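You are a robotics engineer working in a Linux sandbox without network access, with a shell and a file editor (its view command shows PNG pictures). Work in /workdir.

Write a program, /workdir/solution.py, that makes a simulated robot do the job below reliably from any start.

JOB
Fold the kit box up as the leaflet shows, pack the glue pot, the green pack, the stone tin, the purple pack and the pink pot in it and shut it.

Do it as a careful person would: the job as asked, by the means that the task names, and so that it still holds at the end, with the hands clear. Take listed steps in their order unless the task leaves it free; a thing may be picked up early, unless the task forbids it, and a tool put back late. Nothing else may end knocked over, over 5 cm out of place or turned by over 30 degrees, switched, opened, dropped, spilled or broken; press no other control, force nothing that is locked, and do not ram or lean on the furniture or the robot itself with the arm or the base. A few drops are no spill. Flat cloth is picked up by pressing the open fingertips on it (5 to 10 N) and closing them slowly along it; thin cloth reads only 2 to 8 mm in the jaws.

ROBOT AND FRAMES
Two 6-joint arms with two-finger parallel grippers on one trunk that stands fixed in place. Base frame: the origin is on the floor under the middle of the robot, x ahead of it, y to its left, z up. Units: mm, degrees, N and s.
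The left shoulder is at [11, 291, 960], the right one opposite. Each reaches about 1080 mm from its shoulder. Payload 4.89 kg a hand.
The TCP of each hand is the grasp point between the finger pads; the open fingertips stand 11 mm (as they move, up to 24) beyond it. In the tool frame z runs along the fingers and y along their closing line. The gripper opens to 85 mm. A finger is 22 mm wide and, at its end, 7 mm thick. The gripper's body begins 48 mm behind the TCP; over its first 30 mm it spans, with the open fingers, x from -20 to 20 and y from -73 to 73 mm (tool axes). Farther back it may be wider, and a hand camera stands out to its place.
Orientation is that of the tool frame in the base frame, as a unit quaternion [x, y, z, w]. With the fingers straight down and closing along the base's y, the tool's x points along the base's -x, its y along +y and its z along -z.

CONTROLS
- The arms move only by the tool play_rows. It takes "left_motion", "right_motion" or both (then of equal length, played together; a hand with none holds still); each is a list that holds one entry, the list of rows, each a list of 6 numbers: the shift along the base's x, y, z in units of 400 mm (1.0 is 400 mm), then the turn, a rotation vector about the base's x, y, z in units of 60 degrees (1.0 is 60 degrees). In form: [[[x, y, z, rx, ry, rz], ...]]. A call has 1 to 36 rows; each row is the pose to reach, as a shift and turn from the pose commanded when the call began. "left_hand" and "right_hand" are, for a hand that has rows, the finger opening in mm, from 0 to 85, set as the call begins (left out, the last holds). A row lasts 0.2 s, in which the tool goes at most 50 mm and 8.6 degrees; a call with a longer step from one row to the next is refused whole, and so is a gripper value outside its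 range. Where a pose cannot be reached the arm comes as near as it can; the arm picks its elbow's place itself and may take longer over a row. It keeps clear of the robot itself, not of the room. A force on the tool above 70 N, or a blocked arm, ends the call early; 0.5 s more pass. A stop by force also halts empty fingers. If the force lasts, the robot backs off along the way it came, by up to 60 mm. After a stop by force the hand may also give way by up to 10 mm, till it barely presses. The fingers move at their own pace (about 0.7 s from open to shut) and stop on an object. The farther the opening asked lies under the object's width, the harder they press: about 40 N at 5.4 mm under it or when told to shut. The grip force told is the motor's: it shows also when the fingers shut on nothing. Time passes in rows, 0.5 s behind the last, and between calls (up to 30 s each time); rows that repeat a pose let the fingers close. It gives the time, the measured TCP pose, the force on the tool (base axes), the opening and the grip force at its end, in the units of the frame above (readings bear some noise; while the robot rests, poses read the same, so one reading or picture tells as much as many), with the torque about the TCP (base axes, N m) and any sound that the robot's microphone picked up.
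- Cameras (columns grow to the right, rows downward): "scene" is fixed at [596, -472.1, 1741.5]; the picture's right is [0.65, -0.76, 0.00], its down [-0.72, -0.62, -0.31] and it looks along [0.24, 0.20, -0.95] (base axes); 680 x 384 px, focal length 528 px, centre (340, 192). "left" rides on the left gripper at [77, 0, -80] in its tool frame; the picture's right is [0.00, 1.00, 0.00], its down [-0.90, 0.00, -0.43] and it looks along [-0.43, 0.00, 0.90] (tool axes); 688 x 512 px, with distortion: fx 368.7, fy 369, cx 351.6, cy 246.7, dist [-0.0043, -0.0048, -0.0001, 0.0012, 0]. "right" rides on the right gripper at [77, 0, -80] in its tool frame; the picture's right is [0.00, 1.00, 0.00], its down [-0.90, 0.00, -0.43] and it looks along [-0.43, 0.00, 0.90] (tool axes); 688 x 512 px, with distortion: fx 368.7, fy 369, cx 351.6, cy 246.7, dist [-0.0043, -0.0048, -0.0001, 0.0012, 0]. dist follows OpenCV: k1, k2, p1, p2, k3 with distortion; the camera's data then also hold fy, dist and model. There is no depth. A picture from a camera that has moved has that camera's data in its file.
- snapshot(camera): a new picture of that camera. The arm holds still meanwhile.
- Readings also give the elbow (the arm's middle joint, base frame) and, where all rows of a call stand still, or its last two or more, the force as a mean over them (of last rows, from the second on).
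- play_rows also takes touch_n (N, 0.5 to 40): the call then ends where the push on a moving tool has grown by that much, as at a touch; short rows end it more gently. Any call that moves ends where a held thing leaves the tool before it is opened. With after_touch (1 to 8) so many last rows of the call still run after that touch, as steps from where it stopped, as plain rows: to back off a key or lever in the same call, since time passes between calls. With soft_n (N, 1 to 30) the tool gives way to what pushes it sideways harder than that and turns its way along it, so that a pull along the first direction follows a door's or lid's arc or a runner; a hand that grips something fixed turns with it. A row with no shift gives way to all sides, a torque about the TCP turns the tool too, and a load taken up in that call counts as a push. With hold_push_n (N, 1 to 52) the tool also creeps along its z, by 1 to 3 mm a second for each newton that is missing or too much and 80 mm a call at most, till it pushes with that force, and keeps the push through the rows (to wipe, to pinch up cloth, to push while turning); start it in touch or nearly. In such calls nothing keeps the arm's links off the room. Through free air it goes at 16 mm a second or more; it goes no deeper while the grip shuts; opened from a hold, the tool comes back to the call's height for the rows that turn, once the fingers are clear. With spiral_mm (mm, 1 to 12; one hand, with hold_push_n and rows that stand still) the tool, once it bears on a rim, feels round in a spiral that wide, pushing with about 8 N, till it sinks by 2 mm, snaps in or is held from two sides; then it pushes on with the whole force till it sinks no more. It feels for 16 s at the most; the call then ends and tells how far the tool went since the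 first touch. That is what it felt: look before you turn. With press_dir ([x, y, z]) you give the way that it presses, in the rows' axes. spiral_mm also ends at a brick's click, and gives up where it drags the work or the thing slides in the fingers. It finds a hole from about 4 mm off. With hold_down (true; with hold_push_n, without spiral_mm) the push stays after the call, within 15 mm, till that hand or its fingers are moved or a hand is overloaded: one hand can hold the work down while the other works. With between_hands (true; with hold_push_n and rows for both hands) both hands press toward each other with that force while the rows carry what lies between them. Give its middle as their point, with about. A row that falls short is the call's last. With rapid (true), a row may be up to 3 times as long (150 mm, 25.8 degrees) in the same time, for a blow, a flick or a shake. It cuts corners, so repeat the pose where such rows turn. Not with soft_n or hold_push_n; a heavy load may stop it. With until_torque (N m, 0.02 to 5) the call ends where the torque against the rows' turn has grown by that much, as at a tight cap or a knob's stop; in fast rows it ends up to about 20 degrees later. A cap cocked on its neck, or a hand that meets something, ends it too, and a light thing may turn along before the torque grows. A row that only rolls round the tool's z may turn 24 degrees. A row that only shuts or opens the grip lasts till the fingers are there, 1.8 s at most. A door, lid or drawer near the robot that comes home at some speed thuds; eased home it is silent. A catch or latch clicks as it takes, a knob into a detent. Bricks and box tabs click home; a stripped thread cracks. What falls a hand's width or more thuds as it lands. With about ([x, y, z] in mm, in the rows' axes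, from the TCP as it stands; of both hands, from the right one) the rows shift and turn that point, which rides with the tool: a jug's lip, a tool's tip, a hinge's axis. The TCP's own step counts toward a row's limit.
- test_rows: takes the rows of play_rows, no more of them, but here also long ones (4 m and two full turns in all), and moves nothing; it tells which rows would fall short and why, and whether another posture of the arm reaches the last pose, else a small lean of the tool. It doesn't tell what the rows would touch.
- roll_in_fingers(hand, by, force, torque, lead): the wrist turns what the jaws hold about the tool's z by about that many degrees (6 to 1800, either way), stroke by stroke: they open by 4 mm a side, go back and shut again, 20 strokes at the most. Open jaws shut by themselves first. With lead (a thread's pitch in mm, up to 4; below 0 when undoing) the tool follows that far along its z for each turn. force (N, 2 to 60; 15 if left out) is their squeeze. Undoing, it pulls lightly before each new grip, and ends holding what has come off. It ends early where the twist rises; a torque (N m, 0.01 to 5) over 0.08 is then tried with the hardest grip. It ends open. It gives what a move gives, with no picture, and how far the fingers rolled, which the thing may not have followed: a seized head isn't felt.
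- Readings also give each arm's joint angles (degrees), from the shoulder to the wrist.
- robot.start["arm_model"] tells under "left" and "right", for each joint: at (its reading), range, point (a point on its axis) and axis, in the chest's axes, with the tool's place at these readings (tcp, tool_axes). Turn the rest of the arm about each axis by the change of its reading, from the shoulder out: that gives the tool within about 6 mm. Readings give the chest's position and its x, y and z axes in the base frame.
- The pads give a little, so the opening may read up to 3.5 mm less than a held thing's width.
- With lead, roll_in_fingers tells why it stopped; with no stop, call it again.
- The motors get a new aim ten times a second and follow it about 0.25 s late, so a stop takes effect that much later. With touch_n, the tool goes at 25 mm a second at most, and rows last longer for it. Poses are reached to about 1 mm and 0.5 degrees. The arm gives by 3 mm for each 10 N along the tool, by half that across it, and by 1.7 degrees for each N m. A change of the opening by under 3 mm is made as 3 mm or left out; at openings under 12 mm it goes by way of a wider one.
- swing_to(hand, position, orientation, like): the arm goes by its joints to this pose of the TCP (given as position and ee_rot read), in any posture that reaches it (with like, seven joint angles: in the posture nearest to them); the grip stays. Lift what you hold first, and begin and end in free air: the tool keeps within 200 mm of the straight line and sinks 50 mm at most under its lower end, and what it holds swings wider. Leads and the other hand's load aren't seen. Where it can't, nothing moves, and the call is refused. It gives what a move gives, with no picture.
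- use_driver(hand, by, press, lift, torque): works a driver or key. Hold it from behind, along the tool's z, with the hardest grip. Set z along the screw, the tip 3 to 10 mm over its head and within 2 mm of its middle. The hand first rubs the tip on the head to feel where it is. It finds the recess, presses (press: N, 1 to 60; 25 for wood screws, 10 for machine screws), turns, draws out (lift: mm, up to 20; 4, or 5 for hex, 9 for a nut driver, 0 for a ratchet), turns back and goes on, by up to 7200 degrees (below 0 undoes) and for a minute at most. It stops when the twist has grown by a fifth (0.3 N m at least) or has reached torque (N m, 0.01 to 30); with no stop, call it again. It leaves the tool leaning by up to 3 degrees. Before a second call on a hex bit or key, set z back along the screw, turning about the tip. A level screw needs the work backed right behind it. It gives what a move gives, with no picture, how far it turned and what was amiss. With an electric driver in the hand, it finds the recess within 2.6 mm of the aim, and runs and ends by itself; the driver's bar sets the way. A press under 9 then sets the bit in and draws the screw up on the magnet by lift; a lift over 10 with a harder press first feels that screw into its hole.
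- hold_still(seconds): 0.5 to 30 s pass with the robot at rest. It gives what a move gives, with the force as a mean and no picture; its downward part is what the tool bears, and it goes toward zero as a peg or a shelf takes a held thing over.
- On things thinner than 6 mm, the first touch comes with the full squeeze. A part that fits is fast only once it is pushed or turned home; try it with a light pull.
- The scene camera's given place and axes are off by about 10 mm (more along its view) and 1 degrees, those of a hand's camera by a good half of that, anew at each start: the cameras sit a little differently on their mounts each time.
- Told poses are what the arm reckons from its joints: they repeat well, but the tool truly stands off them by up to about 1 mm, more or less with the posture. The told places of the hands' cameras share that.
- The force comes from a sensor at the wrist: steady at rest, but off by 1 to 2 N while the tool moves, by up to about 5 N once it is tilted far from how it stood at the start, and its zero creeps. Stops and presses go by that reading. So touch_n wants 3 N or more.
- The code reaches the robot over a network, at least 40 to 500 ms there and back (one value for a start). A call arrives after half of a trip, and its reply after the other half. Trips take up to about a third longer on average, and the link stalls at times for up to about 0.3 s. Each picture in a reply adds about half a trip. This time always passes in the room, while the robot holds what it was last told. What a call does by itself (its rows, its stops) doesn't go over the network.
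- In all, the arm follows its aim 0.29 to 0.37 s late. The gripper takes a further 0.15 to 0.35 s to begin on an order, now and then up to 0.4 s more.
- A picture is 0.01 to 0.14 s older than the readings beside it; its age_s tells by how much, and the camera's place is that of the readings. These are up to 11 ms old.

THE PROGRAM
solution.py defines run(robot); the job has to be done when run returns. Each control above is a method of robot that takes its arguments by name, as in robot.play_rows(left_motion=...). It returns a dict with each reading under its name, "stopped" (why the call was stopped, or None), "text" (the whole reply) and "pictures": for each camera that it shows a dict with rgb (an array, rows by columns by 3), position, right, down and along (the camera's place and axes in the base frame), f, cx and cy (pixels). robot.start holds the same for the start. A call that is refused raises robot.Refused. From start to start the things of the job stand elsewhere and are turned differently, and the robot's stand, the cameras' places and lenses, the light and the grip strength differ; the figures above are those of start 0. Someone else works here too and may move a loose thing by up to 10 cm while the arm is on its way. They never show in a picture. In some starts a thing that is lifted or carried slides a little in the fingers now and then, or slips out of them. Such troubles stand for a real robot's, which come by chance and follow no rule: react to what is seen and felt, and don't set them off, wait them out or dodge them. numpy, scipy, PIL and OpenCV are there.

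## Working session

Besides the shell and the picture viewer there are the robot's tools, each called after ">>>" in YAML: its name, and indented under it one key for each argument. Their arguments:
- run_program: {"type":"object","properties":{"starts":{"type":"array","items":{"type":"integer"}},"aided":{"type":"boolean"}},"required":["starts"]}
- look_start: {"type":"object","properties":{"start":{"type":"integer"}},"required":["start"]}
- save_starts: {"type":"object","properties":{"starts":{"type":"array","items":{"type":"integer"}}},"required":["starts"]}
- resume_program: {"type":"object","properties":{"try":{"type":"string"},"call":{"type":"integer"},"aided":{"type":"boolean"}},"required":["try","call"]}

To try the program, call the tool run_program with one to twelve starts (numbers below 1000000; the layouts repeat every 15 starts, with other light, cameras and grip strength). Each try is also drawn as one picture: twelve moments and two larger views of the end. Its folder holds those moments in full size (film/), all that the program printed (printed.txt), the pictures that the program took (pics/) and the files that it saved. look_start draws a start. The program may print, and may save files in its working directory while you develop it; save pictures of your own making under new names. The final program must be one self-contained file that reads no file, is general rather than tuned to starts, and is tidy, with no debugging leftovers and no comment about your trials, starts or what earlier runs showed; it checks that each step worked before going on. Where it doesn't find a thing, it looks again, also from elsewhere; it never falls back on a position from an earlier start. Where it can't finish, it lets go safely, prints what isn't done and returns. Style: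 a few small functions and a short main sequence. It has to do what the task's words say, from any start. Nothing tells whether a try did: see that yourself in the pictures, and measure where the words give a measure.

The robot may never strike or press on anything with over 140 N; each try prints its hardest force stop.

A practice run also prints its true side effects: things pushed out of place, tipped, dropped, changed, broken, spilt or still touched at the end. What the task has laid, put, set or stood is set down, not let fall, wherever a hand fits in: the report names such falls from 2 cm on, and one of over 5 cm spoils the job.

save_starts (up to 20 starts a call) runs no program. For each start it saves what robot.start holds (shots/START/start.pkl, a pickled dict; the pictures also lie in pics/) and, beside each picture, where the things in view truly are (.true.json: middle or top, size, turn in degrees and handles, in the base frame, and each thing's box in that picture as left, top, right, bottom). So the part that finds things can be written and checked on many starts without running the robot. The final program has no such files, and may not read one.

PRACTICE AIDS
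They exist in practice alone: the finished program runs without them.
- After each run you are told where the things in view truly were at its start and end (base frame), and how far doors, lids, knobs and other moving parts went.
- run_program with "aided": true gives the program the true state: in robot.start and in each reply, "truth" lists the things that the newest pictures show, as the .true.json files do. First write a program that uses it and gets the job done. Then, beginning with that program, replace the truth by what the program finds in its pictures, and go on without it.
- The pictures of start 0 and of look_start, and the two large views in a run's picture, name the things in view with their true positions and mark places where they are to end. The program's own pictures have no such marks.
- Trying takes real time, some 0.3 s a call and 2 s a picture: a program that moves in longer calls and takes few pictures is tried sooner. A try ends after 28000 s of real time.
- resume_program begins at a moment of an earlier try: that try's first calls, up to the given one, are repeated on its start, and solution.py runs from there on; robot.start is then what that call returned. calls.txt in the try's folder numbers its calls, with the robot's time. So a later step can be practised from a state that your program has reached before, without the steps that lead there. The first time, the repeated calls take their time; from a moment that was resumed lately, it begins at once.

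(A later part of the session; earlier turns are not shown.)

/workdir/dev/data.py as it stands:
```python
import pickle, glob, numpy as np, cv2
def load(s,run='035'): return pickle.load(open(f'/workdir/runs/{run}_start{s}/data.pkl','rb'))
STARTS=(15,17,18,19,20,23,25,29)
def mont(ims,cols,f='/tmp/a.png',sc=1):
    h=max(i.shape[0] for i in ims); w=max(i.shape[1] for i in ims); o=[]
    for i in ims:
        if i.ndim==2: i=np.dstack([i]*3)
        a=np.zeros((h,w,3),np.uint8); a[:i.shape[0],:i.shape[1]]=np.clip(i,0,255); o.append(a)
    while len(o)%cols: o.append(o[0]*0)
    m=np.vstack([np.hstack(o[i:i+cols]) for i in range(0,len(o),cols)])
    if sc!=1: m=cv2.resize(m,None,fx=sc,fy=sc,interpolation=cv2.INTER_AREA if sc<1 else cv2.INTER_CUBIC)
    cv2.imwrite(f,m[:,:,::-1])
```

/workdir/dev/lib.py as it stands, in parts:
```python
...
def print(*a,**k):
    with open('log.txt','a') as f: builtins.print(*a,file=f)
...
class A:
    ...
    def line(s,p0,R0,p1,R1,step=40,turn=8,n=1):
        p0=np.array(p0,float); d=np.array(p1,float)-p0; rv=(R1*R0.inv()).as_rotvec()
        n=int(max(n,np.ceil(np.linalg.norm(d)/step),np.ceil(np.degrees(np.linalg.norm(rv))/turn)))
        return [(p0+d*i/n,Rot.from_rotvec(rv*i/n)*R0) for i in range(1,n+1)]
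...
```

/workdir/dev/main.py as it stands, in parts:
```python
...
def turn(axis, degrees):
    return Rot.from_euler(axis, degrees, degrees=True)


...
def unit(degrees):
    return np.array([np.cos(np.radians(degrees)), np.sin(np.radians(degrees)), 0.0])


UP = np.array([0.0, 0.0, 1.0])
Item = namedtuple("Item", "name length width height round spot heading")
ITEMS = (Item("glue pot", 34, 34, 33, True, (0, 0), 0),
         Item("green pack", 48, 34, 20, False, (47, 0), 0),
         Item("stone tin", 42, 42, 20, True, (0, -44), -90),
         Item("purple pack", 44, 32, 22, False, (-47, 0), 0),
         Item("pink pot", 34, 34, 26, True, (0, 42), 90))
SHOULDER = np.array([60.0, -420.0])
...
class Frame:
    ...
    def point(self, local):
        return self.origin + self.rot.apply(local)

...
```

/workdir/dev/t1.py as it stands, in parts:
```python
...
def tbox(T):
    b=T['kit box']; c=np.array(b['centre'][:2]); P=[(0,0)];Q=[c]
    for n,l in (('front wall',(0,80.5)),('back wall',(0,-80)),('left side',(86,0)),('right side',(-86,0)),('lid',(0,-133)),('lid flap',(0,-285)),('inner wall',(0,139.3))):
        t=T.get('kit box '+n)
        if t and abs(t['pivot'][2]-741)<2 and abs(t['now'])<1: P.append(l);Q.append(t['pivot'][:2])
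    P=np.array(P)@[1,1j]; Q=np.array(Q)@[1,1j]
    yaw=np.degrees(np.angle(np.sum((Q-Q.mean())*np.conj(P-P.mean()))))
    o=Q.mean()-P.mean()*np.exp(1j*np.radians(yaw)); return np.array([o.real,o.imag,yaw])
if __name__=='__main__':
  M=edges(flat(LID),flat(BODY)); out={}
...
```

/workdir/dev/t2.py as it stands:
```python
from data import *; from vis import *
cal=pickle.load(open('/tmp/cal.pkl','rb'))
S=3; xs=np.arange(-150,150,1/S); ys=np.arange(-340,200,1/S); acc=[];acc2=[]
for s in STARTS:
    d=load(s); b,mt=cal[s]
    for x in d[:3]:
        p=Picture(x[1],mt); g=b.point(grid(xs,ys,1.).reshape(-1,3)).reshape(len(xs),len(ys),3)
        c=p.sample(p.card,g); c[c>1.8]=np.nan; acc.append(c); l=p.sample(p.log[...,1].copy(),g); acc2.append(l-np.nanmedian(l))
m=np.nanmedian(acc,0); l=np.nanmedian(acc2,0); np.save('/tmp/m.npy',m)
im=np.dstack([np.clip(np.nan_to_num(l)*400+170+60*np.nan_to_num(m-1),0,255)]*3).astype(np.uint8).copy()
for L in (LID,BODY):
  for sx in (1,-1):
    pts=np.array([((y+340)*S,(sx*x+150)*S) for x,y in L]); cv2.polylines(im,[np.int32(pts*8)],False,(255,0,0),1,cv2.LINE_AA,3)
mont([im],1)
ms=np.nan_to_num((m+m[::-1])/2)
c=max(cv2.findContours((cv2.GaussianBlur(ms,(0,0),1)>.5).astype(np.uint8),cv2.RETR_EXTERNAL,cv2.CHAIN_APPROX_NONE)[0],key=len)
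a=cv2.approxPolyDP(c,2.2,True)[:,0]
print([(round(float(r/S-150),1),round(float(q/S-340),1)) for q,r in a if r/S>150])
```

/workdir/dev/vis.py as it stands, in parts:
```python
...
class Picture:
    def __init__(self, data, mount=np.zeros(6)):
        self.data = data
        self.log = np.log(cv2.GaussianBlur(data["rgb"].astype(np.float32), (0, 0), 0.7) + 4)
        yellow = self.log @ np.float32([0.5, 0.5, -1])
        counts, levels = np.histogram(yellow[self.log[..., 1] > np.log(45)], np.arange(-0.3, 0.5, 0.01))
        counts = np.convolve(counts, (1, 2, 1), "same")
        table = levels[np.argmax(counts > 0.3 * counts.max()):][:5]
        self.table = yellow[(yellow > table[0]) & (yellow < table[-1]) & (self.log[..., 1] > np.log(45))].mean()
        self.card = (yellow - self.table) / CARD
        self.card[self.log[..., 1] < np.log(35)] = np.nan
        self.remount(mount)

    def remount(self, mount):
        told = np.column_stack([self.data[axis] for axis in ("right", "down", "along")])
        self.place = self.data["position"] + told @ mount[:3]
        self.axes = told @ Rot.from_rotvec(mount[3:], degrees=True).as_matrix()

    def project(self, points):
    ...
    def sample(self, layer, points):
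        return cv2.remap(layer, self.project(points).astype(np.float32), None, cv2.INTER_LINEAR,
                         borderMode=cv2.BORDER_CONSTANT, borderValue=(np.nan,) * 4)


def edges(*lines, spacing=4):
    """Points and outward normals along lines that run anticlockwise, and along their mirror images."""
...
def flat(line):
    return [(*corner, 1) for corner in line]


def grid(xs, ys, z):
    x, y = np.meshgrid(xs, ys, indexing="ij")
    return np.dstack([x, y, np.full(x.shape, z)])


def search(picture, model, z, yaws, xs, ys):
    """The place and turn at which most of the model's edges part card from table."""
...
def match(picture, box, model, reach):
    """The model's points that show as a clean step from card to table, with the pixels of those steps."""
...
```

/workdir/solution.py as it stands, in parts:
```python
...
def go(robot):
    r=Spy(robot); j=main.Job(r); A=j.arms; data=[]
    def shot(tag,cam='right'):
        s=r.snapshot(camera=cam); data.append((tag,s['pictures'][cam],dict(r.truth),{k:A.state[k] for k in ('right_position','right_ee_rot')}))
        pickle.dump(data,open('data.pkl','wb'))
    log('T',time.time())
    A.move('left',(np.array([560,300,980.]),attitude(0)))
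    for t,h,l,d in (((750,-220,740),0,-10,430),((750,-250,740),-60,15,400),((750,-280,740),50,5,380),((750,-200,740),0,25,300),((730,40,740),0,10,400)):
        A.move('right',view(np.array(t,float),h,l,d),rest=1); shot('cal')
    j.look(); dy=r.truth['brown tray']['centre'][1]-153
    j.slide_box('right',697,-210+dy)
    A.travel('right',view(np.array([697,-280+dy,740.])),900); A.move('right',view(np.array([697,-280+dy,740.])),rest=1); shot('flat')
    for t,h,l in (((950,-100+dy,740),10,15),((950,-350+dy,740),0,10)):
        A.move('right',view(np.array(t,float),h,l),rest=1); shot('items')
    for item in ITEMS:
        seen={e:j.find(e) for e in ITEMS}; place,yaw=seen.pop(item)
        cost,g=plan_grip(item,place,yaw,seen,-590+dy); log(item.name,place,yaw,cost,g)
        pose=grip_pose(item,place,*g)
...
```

View /tmp/a.png

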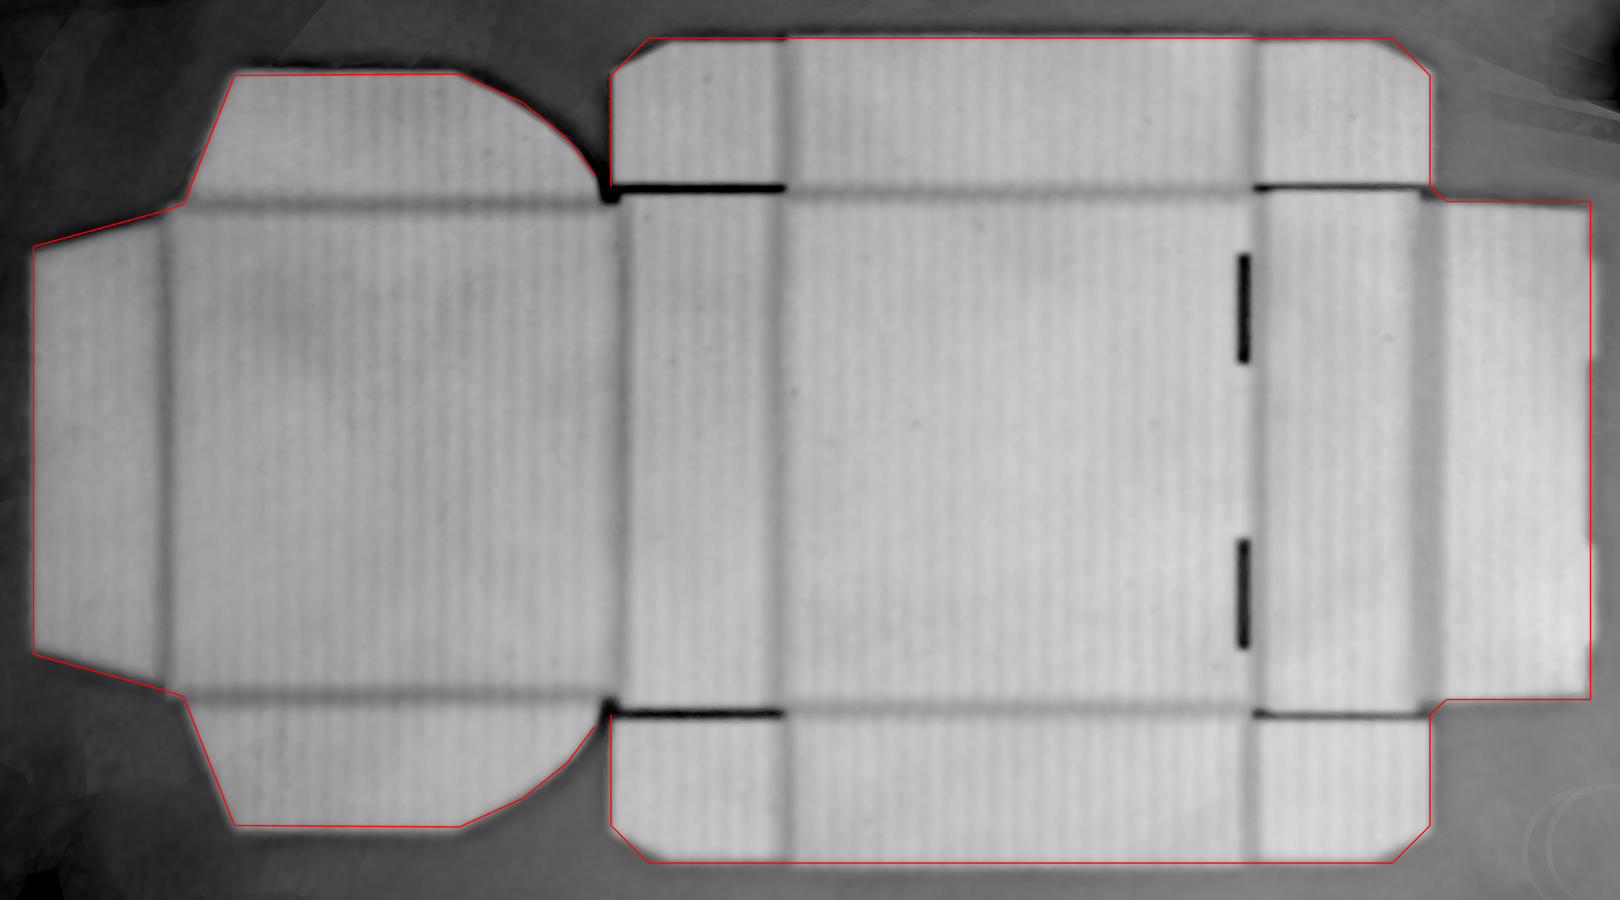

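```bash
cd /workdir/dev && python3 - <<'E'
import re
s=open('vis.py').read()
s=re.sub(r'LID = .*\nBODY = .*\n','''LID = ((0, -330.5), (66, -330.5), (78.5, -286), (83, -279.5), (127, -262), (127, -187), (118, -169), (107, -153), (96, -143))
BODY = ((96, -136.7), (126.5, -136.7), (136.3, -117), (136.3, -81), (138, -78), (138, 78), (136.3, 81), (136.3, 117), (126.5, 137), (90, 137), (83.3, 142), (80, 189), (0, 190))
''',s)
open('vis.py','w').write(s)
E
python3 t1.py | cut -d']' -f2-; python3 t2.py 2>/dev/null
```

```text
 [ 5.2 -5.6 -1.2] [ 1.8 -5.6 -0.1] [-1.1  0.   0.1] [ 0.7 -4.   0.2 -0.2  0.5 -0.1] 985 0.22 1.0 0.2
 [ 2.6 -1.9 -0. ] [ 6.2 -7.6 -0.9] [-0.3 -0.1 -0. ] [ 0.3 -5.4  5.5  0.   0.3 -0.7] 988 0.24 0.7 0.2
 [-6.1  2.6 -0. ] [-9.6  1.7 -0.3] [ 0.6 -0.7  0.1] [-2.1  7.4  1.6 -0.4  0.1 -0.3] 826 0.24 0.7 0.2
 [ 0.4 -1.6 -0.9] [-0.4  0.4 -0.7] [-0.4  0.6 -0.1] [-3.  -3.8 -0.1 -0.6  0.4 -0.6] 1252 0.27 0.8 0.2
 [-0.3 10.1 -0.7] [-1.1  8.8 -0.3] [ 1.2  0.7 -0. ] [-3.  -2.8 -3.1 -0.7 -0.4 -0.6] 1149 0.23 0.7 0.2
 [ 7.6  7.4 -1.3] [ 4.2  5.5 -0.4] [-0.3  0.1  0.2] [-1.6 -1.4 -3.6  0.2 -0.2 -0.8] 1164 0.26 0.8 0.2
 [-5.1  4.8 -1. ] [-5.9  1.8 -0.1] [-1.  1. -0.] [ 2.4 -3.4 13.8  0.  -0.1 -0.2] 1138 0.33 0.9 0.2
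 [4.  8.3 0.4] [4.3 8.2 0.4] [ 0.1  1.1 -0. ] [-0.4 -4.3 -1.1 -0.1 -0.8  0.4] 898 0.22 0.8 0.2
[(9.7, -332.3), (64.3, -331.3), (67.7, -327.3), (77.3, -289.7), (82.7, -285.3), (84.0, -281.7), (87.7, -279.0), (123.3, -265.3), (127.3, -262.0), (127.7, -214.3), (126.7, -187.0), (117.3, -168.3), (108.0, -154.7), (99.0, -145.3), (90.3, -139.7), (84.7, -138.7), (83.3, -135.7), (87.0, -133.3), (91.0, -137.0), (126.3, -136.3), (136.7, -116.0), (136.7, -80.7), (138.3, -76.0), (138.0, 75.3), (136.3, 80.0), (136.3, 116.3), (128.0, 134.0), (125.3, 136.7), (91.0, 136.7), (86.7, 133.3), (84.0, 134.3), (80.0, 187.0), (77.7, 188.7), (68.0, 188.7), (60.3, 191.3), (36.0, 191.3), (27.7, 188.7)]
```

```bash
cd /workdir/dev && cat > t3.py <<'E'
from data import *; from vis import *; import json
names=('glue pot','green pack','stone tin','purple pack','pink pot')
def layout(s):
    T={}
    for f in glob.glob(f'/workdir/shots/{s}/pics/*.true.json'):
        j=json.load(open(f)); j=j if isinstance(j,list) else j.get('things',j)
        T.update({t['name']:t for t in j})
    return T
if __name__=='__main__':
  im=np.full((1100,1500,3),255,np.uint8); px=lambda p:np.int32(np.stack([(300-p[...,1])*1.6,(1150-p[...,0])*1.6],-1))
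  O=np.array(flat(LID+BODY),float); O=np.vstack([O,O[::-1]*(-1,1,1)])
  for s in range(15):
    T=layout(s); b=T['kit box']; dy=T['brown tray']['centre'][1]-153 if 'brown tray' in T else 0
    F=Frame(b['centre'][0],b['centre'][1]-dy,740,b['yaw']%360-180)
    cv2.polylines(im,[px(F.point(O))],True,(200,200,200),1)
    L=[]
    for n in names:
        if n in T:
            c=np.array(T[n]['centre'])-(0,dy,0); cv2.circle(im,tuple(px(c)),34,(255,0,0),1); cv2.putText(im,str(s),tuple(px(c)),0,.5,(0,0,0))
            l=F.rot.inv().apply(c-F.origin); L.append((int(c[0]),int(c[1]),round(-cv2.pointPolygonTest(np.float32(O[:,:2]),(l[0],l[1]),True))))
    print(s,F.origin[:2],F.yaw,dy,L)
    for n,t in T.items():
        if not n.startswith('kit') and n not in names and 'size' in t and s==0: print('   ',n,t.get('centre'),t['size'],t['yaw'])
  cv2.polylines(im,[px(Frame(697,-210,740,0).point(O))],True,(0,0,255),2)
  cv2.rectangle(im,tuple(px(np.array([700-88,-48+82]))),tuple(px(np.array([700+88,-48-82]))),(0,160,0),2)
  cv2.rectangle(im,tuple(px(np.array([730-92,153+92]))),tuple(px(np.array([730+92,153-92]))),(120,60,0),2)
  cv2.line(im,tuple(px(np.array([600,300]))),tuple(px(np.array([600,-590]))),(0,0,0),2)
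  mont([im],1,sc=.8)
E
python3 t3.py
```

```text
0 [ 731. -222.] 13.0 0.0 [(976, -88, 131), (1012, -204, 140), (952, -333, 67), (1007, -447, 93), (1024, -365, 126)]
    brown tray [730.0, 153.0, 751.0] [184.0, 184.0, 22.0] -90.0
    ring stand [757.0, 296.0, 763.0] [236.0, 42.0, 46.0] 0.0
1 [ 785. -156.] -8.0 0.0 [(944, -353, 60), (914, -478, 60), (991, -15, 66), (985, -139, 58), (981, -473, 114)]
2 [ 739. -206.] 12.0 -50.0 [(997, -145, 127), (911, -83, 56), (928, -182, 52), (977, -305, 81), (965, -387, 56)]
3 [ 736. -182.] -27.0 0.0 [(965, -32, 74), (975, -115, 64), (906, -282, 59), (970, -288, 119), (944, -360, 128)]
4 [ 796. -148.] 1.0 0.0 [(978, -110, 45), (992, -183, 57), (996, -259, 62), (1024, -17, 94), (962, -466, 68)]
5 [ 772. -244.] -5.0 0.0 [(980, -159, 64), (974, -265, 65), (1004, -399, 110), (838, 7, 66), (947, -470, 67)]
6 [ 752. -202.] -16.0 0.0 [(951, -87, 44), (952, -223, 60), (917, -326, 55), (1004, -362, 148), (976, -464, 161)]
7 [ 762. -203.] -2.0 0.0 [(957, -94, 55), (986, -201, 86), (951, -314, 56), (934, -426, 53), (998, -401, 116)]
8 [ 770. -181.] 1.0 0.0 [(998, -252, 89), (976, -12, 86), (972, -166, 64), (991, -424, 90), (924, -481, 46)]
9 [ 743. -200.] 21.0 0.0 [(953, -80, 101), (991, -169, 105), (988, -246, 77), (977, -320, 48), (980, -442, 48)]
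10 [ 777. -263.] 22.0 0.0 [(941, -4, 128), (992, -283, 56), (821, -39, 45), (975, -107, 104), (1002, -207, 92)]
11 [ 781. -190.] -17.0 0.0 [(1008, -57, 77), (938, -13, 32), (972, -220, 53), (1023, -400, 157), (956, -411, 105)]
12 [ 774. -202.] -21.0 0.0 [(964, -221, 46), (997, -68, 76), (989, -142, 46), (998, -382, 136), (1014, -291, 118)]
13 [ 770. -146.] -21.0 0.0 [(1008, -180, 96), (982, -94, 44), (963, -276, 89), (987, -450, 185), (906, -387, 87)]
14 [ 750. -212.] -33.0 0.0 [(1012, -112, 93), (985, -199, 58), (912, -374, 86), (1000, -293, 116), (1012, -427, 199)]
```

View /tmp/a.png

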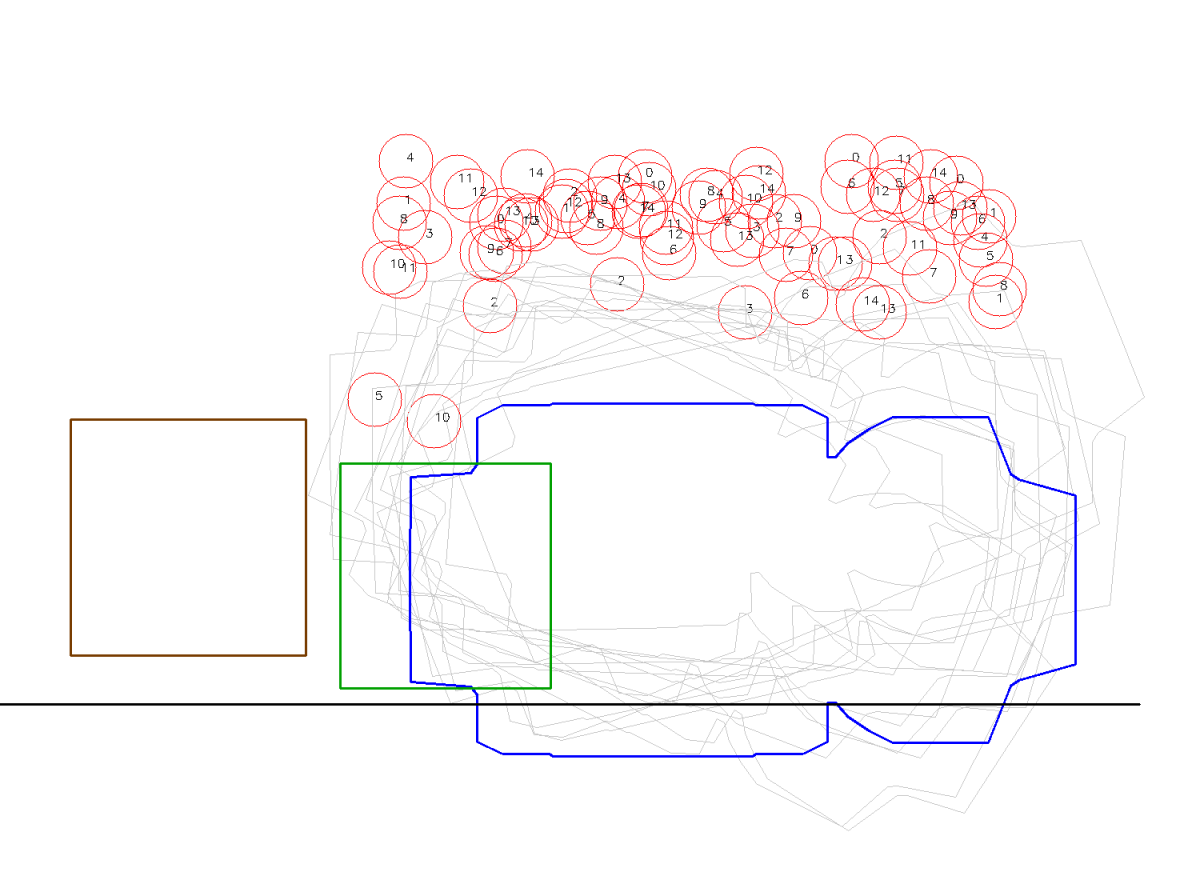

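```bash
cd /workdir/dev && cat > t4.py <<'E'
from data import *; from vis import *; from main import ITEMS
cal=pickle.load(open('/tmp/cal.pkl','rb')); ims=[]; 
import collections; C=collections.defaultdict(list)
for s in STARTS:
    d=load(s); b,mt=cal[s]
    first=d[7][2]; last=d[-1][2]
    for it in ITEMS:
        a,c=np.array(first[it.name]['centre']),np.array(last[it.name]['centre'])
        if np.linalg.norm((a-c)[:2])>15: print('moved',s,it.name,a,c)
    for x in d[6:8]:
        p=Picture(x[1],mt); tab=np.median(p.log[abs(p.card)<.3],0)
        for it in ITEMS:
            c=np.array(x[2][it.name]['centre'],float); c[2]=740+it.height
            g=grid(np.arange(-45,45,.6),np.arange(-45,45,.6),0.)+c
            L=p.sample(p.log,g)-tab
            ims.append(np.nan_to_num(np.exp(L))*190)
            r=np.linalg.norm((g-c)[...,:2],axis=2); v=np.nanmedian(L[r<it.width/2-3],0)
            if np.isfinite(v).all(): C[it.name].append([v[0]-v[1],v[2]-v[1],v.mean()])
for k,v in C.items(): print(k,np.percentile(v,[0,10,50,90,100],axis=0).round(2).T.tolist())
mont(ims,10)
E
python3 t4.py 2>/dev/null
```

```text
moved 19 glue pot [ 978. -110.  756.] [ 946. -115.  756.]
moved 20 pink pot [ 947. -470.  753.] [ 939. -453.  810.]
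moved 23 pink pot [ 924. -481.  753.] [ 917. -462.  809.]
moved 25 purple pack [ 975. -107.  751.] [889. -66. 751.]
moved 25 pink pot [1002. -207.  753.] [ 986. -206.  810.]
moved 29 stone tin [ 912. -374.  750.] [ 972. -362.  750.]
glue pot [[-0.21, -0.2, -0.16, -0.15, -0.13], [0.26, 0.28, 0.3, 0.35, 0.36], [-1.08, -1.02, -0.89, -0.79, -0.63]]
green pack [[-0.39, -0.39, -0.36, -0.33, -0.33], [-0.3, -0.28, -0.26, -0.24, -0.23], [-0.5, -0.47, -0.35, -0.26, -0.22]]
stone tin [[0.36, 0.49, 0.73, 0.89, 0.92], [-0.08, -0.07, -0.04, 0.02, 0.04], [-0.98, -0.95, -0.8, -0.43, -0.18]]
pink pot [[0.57, 0.6, 0.62, 0.64, 0.65], [0.19, 0.19, 0.21, 0.23, 0.23], [-0.64, -0.61, -0.53, -0.45, -0.42]]
purple pack [[0.17, 0.18, 0.2, 0.24, 0.25], [0.14, 0.14, 0.17, 0.2, 0.2], [-0.87, -0.77, -0.66, -0.48, -0.44]]
```

View /tmp/a.png

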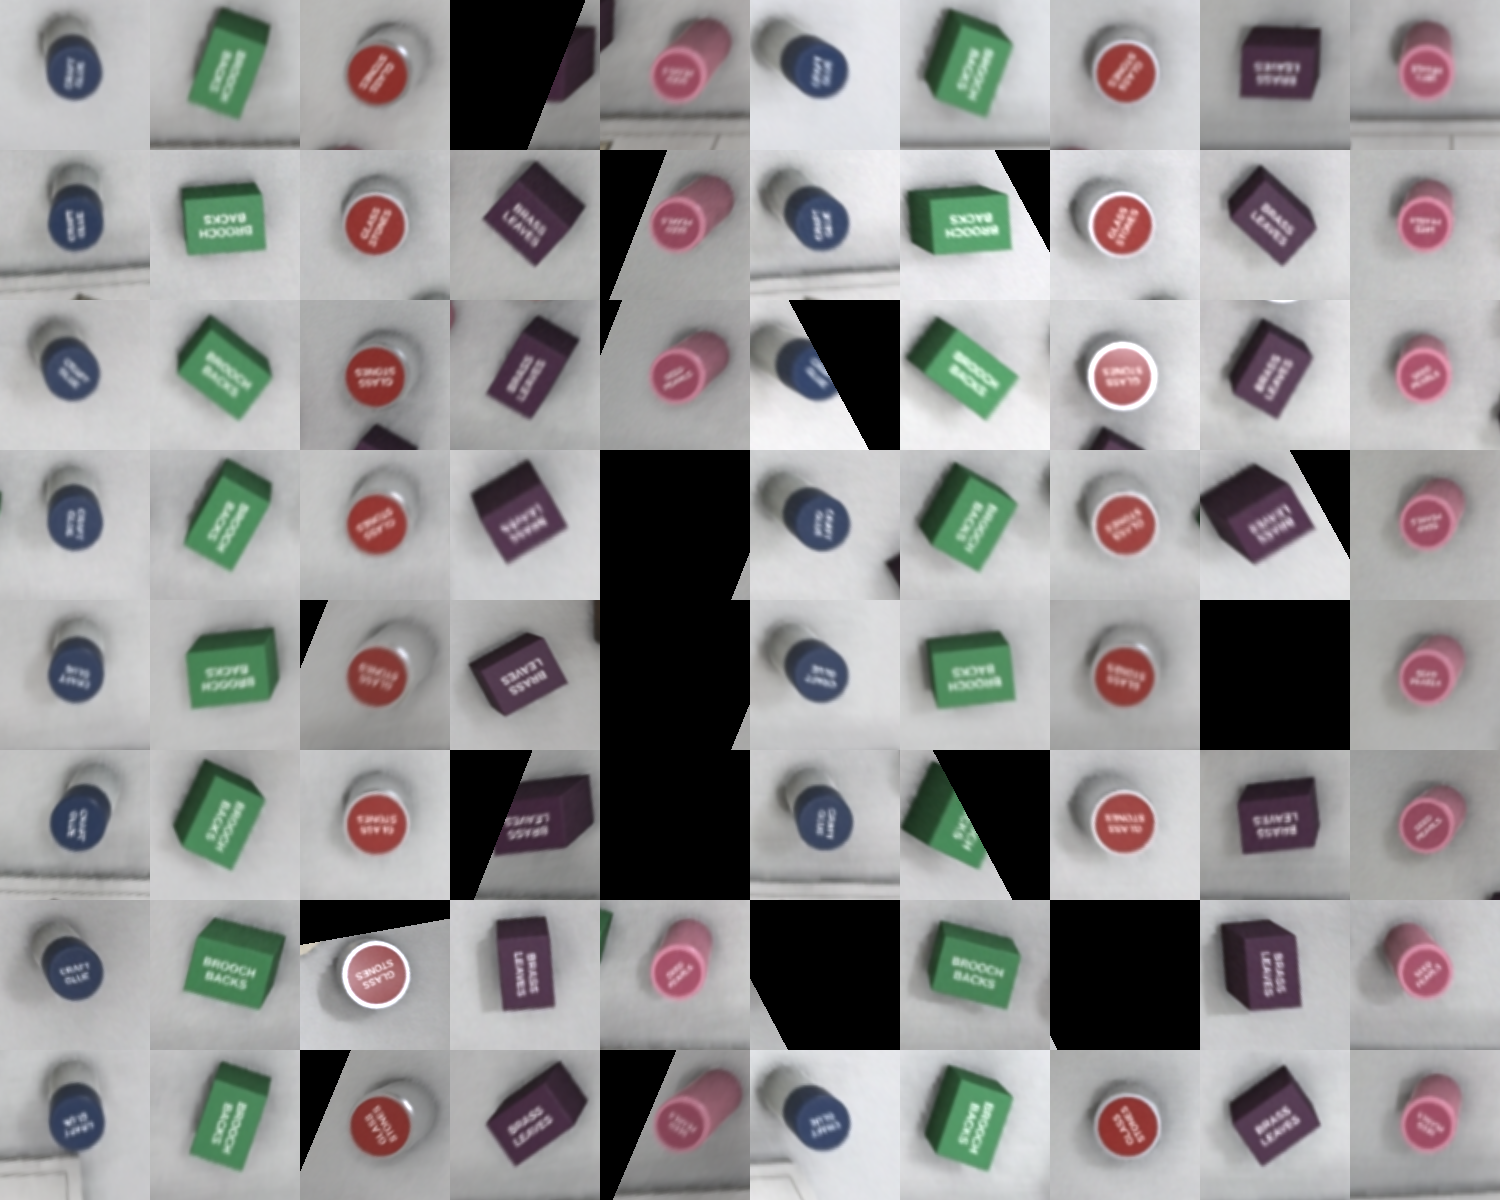

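```bash
cd /workdir/dev && cat >> vis.py <<'E'


from collections import namedtuple
Item = namedtuple("Item", "name length width height round paint hue spread vivid spot heading")
ITEMS = (Item("glue pot", 34, 34, 33, True, (1, 22), 118, 22, 0.16, (0, 0), 0),
         Item("green pack", 48, 34, 20, False, (1, 0), 216, 22, 0.2, (47, 0), 0),
         Item("stone tin", 42, 42, 20, True, (0.86, 20), -3, 11, 0.26, (0, -44), -90),
         Item("purple pack", 44, 32, 22, False, (1, 0), 42, 14, 0.13, (-47, 0), 0),
         Item("pink pot", 34, 34, 26, True, (1, 0), 20, 10, 0.28, (0, 42), 90))


def silhouette(item, yaw, eye, level):
    """The item's coloured part, seen from `eye` on the plane at `level`; all from the middle of its foot."""
    scale, lowest = item.paint
    rim = [unit(a) for a in range(0, 360, 15)] if item.round else [(1, 1, 0), (1, -1, 0), (-1, 1, 0), (-1, -1, 0)]
    rim = turn("z", yaw).apply(np.array(rim) * (item.length, item.width, 0) * scale / 2)
    rays = np.vstack([rim + UP * lowest, rim + UP * item.height]) - eye
    return cv2.convexHull((eye + rays * (level - eye[2]) / rays[:, 2:])[:, :2].astype(np.float32))


def find_item(picture, item, spots):
    """How well the best patch of the item's colour has its shape, with the place and turn that it shows."""
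    level = (item.paint[1] + item.height) / 2
    colour = picture.sample(picture.log, spots + UP * level) - picture.white
    tint = (colour[..., 0] - colour[..., 1]) + 1j * (colour[..., 2] - colour[..., 1])
    off = np.angle(tint * np.exp(-1j * np.radians(item.hue)), deg=True)
    mask = (abs(off) < item.spread) & (abs(tint) > item.vivid)
    mask = cv2.morphologyEx(mask.astype(np.uint8), cv2.MORPH_OPEN, np.ones((3, 3)))
    mask = cv2.morphologyEx(mask, cv2.MORPH_CLOSE, np.ones((5, 5)))
    best = (0, None, 0)
    for patch in cv2.findContours(mask, cv2.RETR_EXTERNAL, cv2.CHAIN_APPROX_SIMPLE)[0]:
        if not 300 < cv2.contourArea(patch) < 4000:
            continue
        hull = cv2.convexHull(patch[..., ::-1].astype(np.float32))
        moments = cv2.moments(hull)
        middle = np.array([moments["m10"], moments["m01"], 0]) / moments["m00"]
        for yaw in (0,) if item.round else range(-90, 90, 2):
            shape = silhouette(item, yaw, picture.place - spots[0, 0] - middle, level) + middle[:2].astype(np.float32)
            shared = cv2.intersectConvexConvex(hull, shape)[0]
            score = shared / (moments["m00"] + cv2.contourArea(shape) - shared)
            if score > best[0]:
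                best = score, spots[0, 0] + middle, yaw
    return best
E
python3 - <<'E'
s=open('/workdir/dev/vis.py').read()
s=s.replace('''        self.table = yellow[(yellow > table[0]) & (yellow < table[-1]) & (self.log[..., 1] > np.log(45))].mean()
''','''        self.white = self.log[(yellow > table[0]) & (yellow < table[-1]) & (self.log[..., 1] > np.log(45))].mean(0)
        self.table = self.white @ np.float32([0.5, 0.5, -1])
''')
open('/workdir/dev/vis.py','w').write(s)
E
cat > t5.py <<'E'
from data import *; from vis import *; import time
cal=pickle.load(open('/tmp/cal.pkl','rb')); G=grid(np.arange(560,1100.),np.arange(-620,120.),740.); R=[]
for s in STARTS:
    d=load(s); b,mt=cal[s]
    for k,x in enumerate(d):
        if x[0]=='held' or k<5: continue
        p=Picture(x[1],mt); o=[]
        for it in ITEMS:
            sc,at,yaw=find_item(p,it,G); T=x[2][it.name]
            if sc>0:
                e=at[:2]-T['centre'][:2]; ey=0 if it.round else (yaw-T['yaw']+90)%180-90
                R.append((s,k,ITEMS.index(it),sc,*e,ey))
R=np.array(R); np.set_printoptions(suppress=True,precision=2,linewidth=150)
for i,it in enumerate(ITEMS):
    r=R[R[:,2]==i]; g=r[r[:,3]>.8]; print(it.name,len(r),len(g),'score',np.percentile(g[:,3],[5,50,95]),'mean',g[:,4:].mean(0),'std',g[:,4:].std(0),'max',abs(g[:,4:]).max(0))
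    print(r[(r[:,3]<=.8)&((r[:,3]>.6)|(np.hypot(r[:,4],r[:,5])>30))|(r[:,3]>.8)&(np.hypot(r[:,4],r[:,5])>3.2)])
E
time python3 t5.py 2>&1 | grep -v Warn
```

```text
glue pot 43 23 score [0.81 0.83 0.85] mean [-0.05  0.76  0.  ] std [0.91 0.54 0.  ] max [2.   1.69 0.  ]
[[15.    6.    0.    0.75  0.12 -0.    0.  ]
 [15.    7.    0.    0.75 -1.37 -0.73  0.  ]
 [17.    5.    0.    0.8  -0.69 -0.48  0.  ]
 [17.    7.    0.    0.79  0.13 -0.75  0.  ]
 [18.    6.    0.    0.77  0.56 -1.15  0.  ]
 [19.    5.    0.    0.77 -1.28 -0.37  0.  ]
 [19.    6.    0.    0.79  0.06  0.34  0.  ]
 [19.    7.    0.    0.78  0.04  0.03  0.  ]
 [19.   14.    0.    0.73  2.4   2.66  0.  ]
 [20.    5.    0.    0.76 -0.5   0.11  0.  ]
 [20.    6.    0.    0.79  1.43  0.28  0.  ]
 [20.    7.    0.    0.76  1.09 -1.22  0.  ]
 [20.   10.    0.    0.79  0.18  0.02  0.  ]
 [25.    6.    0.    0.79 -0.31  1.13  0.  ]]
green pack 49 45 score [0.88 0.92 0.94] mean [0.95 0.3  0.36] std [0.99 0.73 1.06] max [2.86 2.18 3.  ]
[[23.    7.    1.    0.61  2.37 -9.41 74.  ]
 [25.   12.    1.    0.68  0.62 11.78 70.  ]
 [25.   14.    1.    0.65  2.8  11.15 66.  ]]
stone tin 46 42 score [0.93 0.95 0.98] mean [-0.39  0.46  0.  ] std [0.85 1.06 0.  ] max [2.54 2.73 0.  ]
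[[18.    7.    2.    0.77  1.75 -1.95  0.  ]
 [25.    6.    2.    0.8  -0.64  2.    0.  ]]
purple pack 47 40 score [0.84 0.89 0.92] mean [1.14 0.26 0.3 ] std [0.82 1.24 2.66] max [3.07 3.12 7.  ]
[[ 15.     5.     3.     0.75   1.28   3.48 -20.  ]
 [ 15.    10.     3.     0.79   4.39  -0.33  18.  ]
 [ 17.     8.     3.     0.75   0.56   3.27  -5.  ]
 [ 19.    14.     3.     0.84   3.07   3.12   1.  ]
 [ 23.     6.     3.     0.81   1.98   2.64   0.  ]
 [ 25.     5.     3.     0.65   3.62  -2.89  25.  ]
 [ 29.    14.     3.     0.89   1.33   3.09  -1.  ]
 [ 29.    16.     3.     0.72   5.12  -2.15 -73.  ]]
pink pot 42 35 score [0.81 0.83 0.84] mean [ 1.92 -0.42  0.  ] std [1.07 1.48 0.  ] max [4.59 3.55 0.  ]
[[15.   10.    4.    0.82  4.03 -3.55  0.  ]
 [15.   12.    4.    0.8   2.59  0.49  0.  ]
 [15.   14.    4.    0.8   4.59  0.98  0.  ]
 [15.   16.    4.    0.82  3.27  0.73  0.  ]
 [18.   12.    4.    0.73 -0.43 -2.48  0.  ]
 [20.    7.    4.    0.83  3.34 -0.76  0.  ]
 [20.   12.    4.    0.84  3.28 -0.26  0.  ]
 [20.   16.    4.    0.82  2.99 -2.39  0.  ]
 [25.    7.    4.    0.79  0.44  2.31  0.  ]
 [25.   10.    4.    0.82  1.74  2.97  0.  ]
 [29.   12.    4.    0.74  2.17  3.13  0.  ]]
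real	0m20.785s
user	0m19.859s
sys	0m3.287s
```

```bash
cd /workdir/dev && cat > t6.py <<'E'
from data import *; from vis import *; import time
cal=pickle.load(open('/tmp/cal.pkl','rb')); PP=[]
for s in STARTS:
    d=load(s); b,mt=cal[s]
    PP+=[(Picture(x[1],mt),x[2]) for k,x in enumerate(d) if k>=5 and x[0]!='held']
np.set_printoptions(suppress=True,precision=2,linewidth=150)
def ev(it):
    R=[]
    for p,T in PP:
        T=T[it.name]; c=np.array(T['centre']); G=grid(np.arange(-50,50.)+c[0],np.arange(-50,50.)+c[1],740.)
        sc,at,yaw=find_item(p,it,G)
        if sc>.6: R.append((sc,*(at[:2]-c[:2]),0 if it.round else (yaw-T['yaw']+90)%180-90))
    r=np.array(R); g=r[r[:,0]>np.median(r[:,0])-.08]
    print(it.name,it.paint,it.hue,it.spread,it.vivid,len(r),len(g),np.percentile(r[:,0],[10,50,90]),'mean',g[:,1:].mean(0),'std',g[:,1:].std(0),'max',abs(g[:,1:]).max(0))
if __name__=='__main__':
  for pt in ((1,22),(.95,22),(.92,22),(.9,22),(.92,24),(.92,20),(.95,25)): ev(ITEMS[0]._replace(paint=pt))
  for pt in ((1,0),(.95,0),(.92,0),(.9,0),(.92,4),(.92,8),(.95,8)): ev(ITEMS[4]._replace(paint=pt))
  for pt in ((1,0),(.97,0),(.97,2)): ev(ITEMS[1]._replace(paint=pt))
  for h,sp,v in ((42,14,.13),(42,18,.1),(42,22,.1),(45,22,.08),(42,22,.13)): ev(ITEMS[3]._replace(paint=(.97,0),hue=h,spread=sp,vivid=v))
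E
time python3 t6.py 2>&1 | grep -v Warn
```

```text
glue pot (1, 22) 118 22 0.16 37 36 [0.76 0.81 0.84] mean [-0.05  0.41  0.  ] std [0.86 0.74 0.  ] max [2.   1.69 0.  ]
glue pot (0.95, 22) 118 22 0.16 39 36 [0.82 0.88 0.9 ] mean [-0.05  0.41  0.  ] std [0.86 0.74 0.  ] max [2.   1.69 0.  ]
glue pot (0.92, 22) 118 22 0.16 39 36 [0.87 0.91 0.92] mean [-0.05  0.41  0.  ] std [0.86 0.74 0.  ] max [2.   1.69 0.  ]
glue pot (0.9, 22) 118 22 0.16 39 36 [0.89 0.92 0.94] mean [-0.05  0.41  0.  ] std [0.86 0.74 0.  ] max [2.   1.69 0.  ]
glue pot (0.92, 24) 118 22 0.16 39 36 [0.91 0.93 0.95] mean [-0.81  0.09  0.  ] std [0.92 0.96 0.  ] max [3.09 1.96 0.  ]
glue pot (0.92, 20) 118 22 0.16 39 36 [0.84 0.88 0.9 ] mean [0.72 0.7  0.  ] std [0.8  0.69 0.  ] max [2.23 2.54 0.  ]
glue pot (0.95, 25) 118 22 0.16 39 36 [0.89 0.92 0.94] mean [-1.21 -0.06  0.  ] std [0.97 1.08 0.  ] max [3.83 2.12 0.  ]
pink pot (1, 0) 20 10 0.28 39 37 [0.8  0.83 0.84] mean [ 1.9  -0.32  0.  ] std [1.07 1.51 0.  ] max [4.59 3.55 0.  ]
pink pot (0.95, 0) 20 10 0.28 39 37 [0.84 0.87 0.9 ] mean [ 1.9  -0.32  0.  ] std [1.07 1.51 0.  ] max [4.59 3.55 0.  ]
pink pot (0.92, 0) 20 10 0.28 40 39 [0.85 0.87 0.91] mean [ 1.85 -0.28  0.  ] std [1.11 1.61 0.  ] max [4.59 3.55 0.  ]
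pink pot (0.9, 0) 20 10 0.28 40 39 [0.84 0.86 0.91] mean [ 1.85 -0.28  0.  ] std [1.11 1.61 0.  ] max [4.59 3.55 0.  ]
pink pot (0.92, 4) 20 10 0.28 40 39 [0.87 0.89 0.92] mean [0.58 0.51 0.  ] std [1.13 1.28 0.  ] max [2.65 3.74 0.  ]
pink pot (0.92, 8) 20 10 0.28 40 37 [0.86 0.9  0.92] mean [-0.6   1.28  0.  ] std [1.37 1.43 0.  ] max [3.58 5.86 0.  ]
pink pot (0.95, 8) 20 10 0.28 40 37 [0.88 0.91 0.93] mean [-0.6   1.28  0.  ] std [1.37 1.43 0.  ] max [3.58 5.86 0.  ]
green pack (1, 0) 216 22 0.2 48 44 [0.88 0.92 0.94] mean [0.95 0.34 0.39] std [1.   0.68 1.05] max [2.86 2.18 3.  ]
green pack (0.97, 0) 216 22 0.2 48 45 [0.88 0.92 0.95] mean [0.95 0.3  0.58] std [0.99 0.73 1.56] max [2.86 2.18 4.  ]
green pack (0.97, 2) 216 22 0.2 48 45 [0.9  0.92 0.95] mean [0.3  0.08 0.36] std [1.01 0.91 1.59] max [2.55 2.64 4.  ]
purple pack (0.97, 0) 42 14 0.13 45 40 [0.82 0.91 0.93] mean [1.14 0.26 0.45] std [0.82 1.24 1.75] max [3.07 3.12 5.  ]
purple pack (0.97, 0) 42 18 0.1 45 40 [0.83 0.91 0.94] mean [1.14 0.25 0.55] std [0.82 1.25 1.86] max [3.03 3.05 6.  ]
purple pack (0.97, 0) 42 22 0.1 45 40 [0.83 0.91 0.94] mean [1.12 0.22 0.65] std [0.83 1.25 1.8 ] max [3.03 3.04 6.  ]
purple pack (0.97, 0) 45 22 0.08 45 40 [0.83 0.91 0.94] mean [1.13 0.27 0.6 ] std [0.81 1.27 2.14] max [3.15 3.16 8.  ]
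purple pack (0.97, 0) 42 22 0.13 45 39 [0.83 0.91 0.93] mean [1.06 0.14 0.51] std [0.83 1.19 1.5 ] max [3.07 3.12 4.  ]
real	0m6.851s
user	0m6.561s
sys	0m0.440s
```

```bash
cd /workdir/dev && cat > t7.py <<'E'
from data import *; from vis import *; from t1 import tbox
def fit2(pictures, box, model, mount):
    def misses(g):
        frame = Frame(*g[:4])
        for picture in pictures: picture.remount(g[4:])
        return np.concatenate([((picture.project(frame.point(points)) - pixels) * across).sum(1)
                               for picture, (points, pixels, across, _) in zip(pictures, matches)])
    guess = [*box.origin, box.yaw, *mount]
    for reach in (12, 12, 6, 3, 3):
        matches = [match(picture, box, model, reach) for picture in pictures]
        guess = least_squares(misses, guess, loss="cauchy", f_scale=reach / 4).x
        box, miss = Frame(*guess[:4]), misses(guess)
    return box, guess[4:], miss, matches
M=edges(flat(LID),flat(BODY))
for s in STARTS:
  for z0,sel in ((740,(0,1,2,3)),(755,(0,1,2,3,4)),(725,(0,1,2))):
    d=load(s); P=[Picture(d[i][1]) for i in sel]
    b=search(P[0],M[::5],z0,range(-45,46,3),np.arange(640,880,6),np.arange(-360,-60,6))
    b2,mt,miss,ms=fit2(P,b,M,np.zeros(6))
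    tb=tbox(d[3][2]); f=lambda b:np.round(np.r_[b.origin[:2],b.yaw]-tb,1)
    print(s,z0,f(b2),round(b2.origin[2],1),mt.round(1),len(miss),np.median(abs(miss)).round(2),[m[3].mean().round(2) for m in ms])
E
python3 t7.py | sed 's/np.float64//g'
```

```text
15 740 [-1.2 -0.   0.1] 739.2 [ 0.6 -5.   0.8 -0.2  0.5 -0.1] 985 0.21 [(0.87), (0.7), (0.65), (0.55)]
15 755 [-0.9  0.2 -0.1] 739.5 [ 0.6 -4.2  0.6 -0.2  0.5  0.1] 1151 0.22 [(0.87), (0.69), (0.65), (0.56), (0.47)]
15 725 [-1.4 -0.2  0.3] 738.5 [ 0.8 -6.   1.5 -0.3  0.5 -0.3] 788 0.2 [(0.87), (0.7), (0.65)]
17 740 [-0.2 -0.  -0. ] 740.4 [ 0.2 -4.9  5.1  0.1  0.4 -0.7] 990 0.24 [(0.9), (0.76), (0.62), (0.51)]
17 755 [-0.1  0.2 -0.1] 740.6 [-0.2 -4.3  4.9  0.1  0.4 -0.7] 1149 0.25 [(0.9), (0.76), (0.62), (0.51), (0.45)]
17 725 [-0.2 -0.  -0.1] 740.5 [ 0.5 -5.   5.1  0.   0.3 -0.6] 810 0.24 [(0.9), (0.76), (0.62)]
18 740 [ 0.6 -0.7  0.1] 740.2 [-2.2  7.6  1.5 -0.3  0.1 -0.3] 826 0.23 [(0.71), (0.55), (0.53), (0.53)]
18 755 [ 0.8 -0.4  0.1] 740.7 [-3.4  8.7  1.2 -0.3  0.2 -0.3] 1007 0.26 [(0.71), (0.55), (0.53), (0.54), (0.51)]
18 725 [ 1.3 -0.7 -0.4] 740.9 [-0.6  7.9  0.6 -0.4 -0.2  0. ] 637 0.23 [(0.71), (0.56), (0.53)]
19 740 [-0.4  0.6 -0.1] 740.4 [-3.  -3.2 -0.4 -0.5  0.4 -0.6] 1252 0.28 [(1.0), (0.73), (0.86), (0.93)]
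19 755 [-0.7  0.8  0. ] 740.5 [-3.6 -3.3 -0.5 -0.5  0.5 -0.7] 1509 0.26 [(1.0), (0.73), (0.86), (0.93), (0.72)]
19 725 [ 0.1  0.4 -0.4] 740.6 [-2.4 -3.2 -0.2 -0.5  0.3 -0.3] 920 0.24 [(1.0), (0.72), (0.86)]
20 740 [ 1.3  0.8 -0. ] 740.6 [-3.  -1.9 -3.6 -0.7 -0.4 -0.6] 1149 0.22 [(1.0), (0.85), (0.72), (0.65)]
20 755 [1.5 1.  0. ] 740.9 [-3.5 -1.2 -3.8 -0.6 -0.3 -0.6] 1344 0.25 [(1.0), (0.85), (0.72), (0.65), (0.55)]
20 725 [ 1.3  0.5 -0.3] 741.4 [-1.6 -2.6 -4.3 -0.8 -0.6 -0.4] 916 0.21 [(1.0), (0.85), (0.72)]
23 740 [-0.1  0.3  0.1] 741.0 [-1.7 -0.  -4.4  0.3 -0.2 -0.8] 1162 0.25 [(0.99), (0.76), (0.8), (0.71)]
23 755 [-0.1  0.5  0.1] 741.2 [-2.1  0.4 -4.5  0.4 -0.2 -0.8] 1394 0.25 [(0.99), (0.76), (0.8), (0.71), (0.65)]
23 725 [-0.2  0.1  0.2] 740.4 [-1.4  0.3 -3.7  0.4 -0.3 -0.9] 911 0.24 [(0.99), (0.76), (0.8)]
25 740 [-1.1  0.9 -0. ] 739.0 [ 2.2 -4.7 14.6 -0.1 -0.1 -0.2] 1136 0.3 [(0.96), (0.85), (0.72), (0.67)]
25 755 [-1.1  1.1 -0. ] 739.2 [ 1.8 -4.1 14.4 -0.  -0.  -0.2] 1308 0.33 [(0.96), (0.85), (0.72), (0.67), (0.48)]
25 725 [-1.1  0.7 -0.8] 740.9 [ 3.5 -3.8 13.4 -0.1 -0.4  0.5] 894 0.25 [(0.96), (0.84), (0.72)]
29 740 [ 0.2  1.1 -0. ] 740.2 [-0.5 -4.  -1.3 -0.  -0.8  0.4] 899 0.23 [(0.73), (0.63), (0.59), (0.57)]
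29 755 [0.2 1.3 0.1] 740.7 [-1.2 -3.4 -1.8  0.  -0.7  0.2] 1085 0.27 [(0.73), (0.63), (0.59), (0.57), (0.52)]
29 725 [ 0.   0.9 -0.1] 740.3 [ 0.6 -3.8 -1.4 -0.  -0.9  0.4] 697 0.23 [(0.73), (0.63), (0.59)]
```

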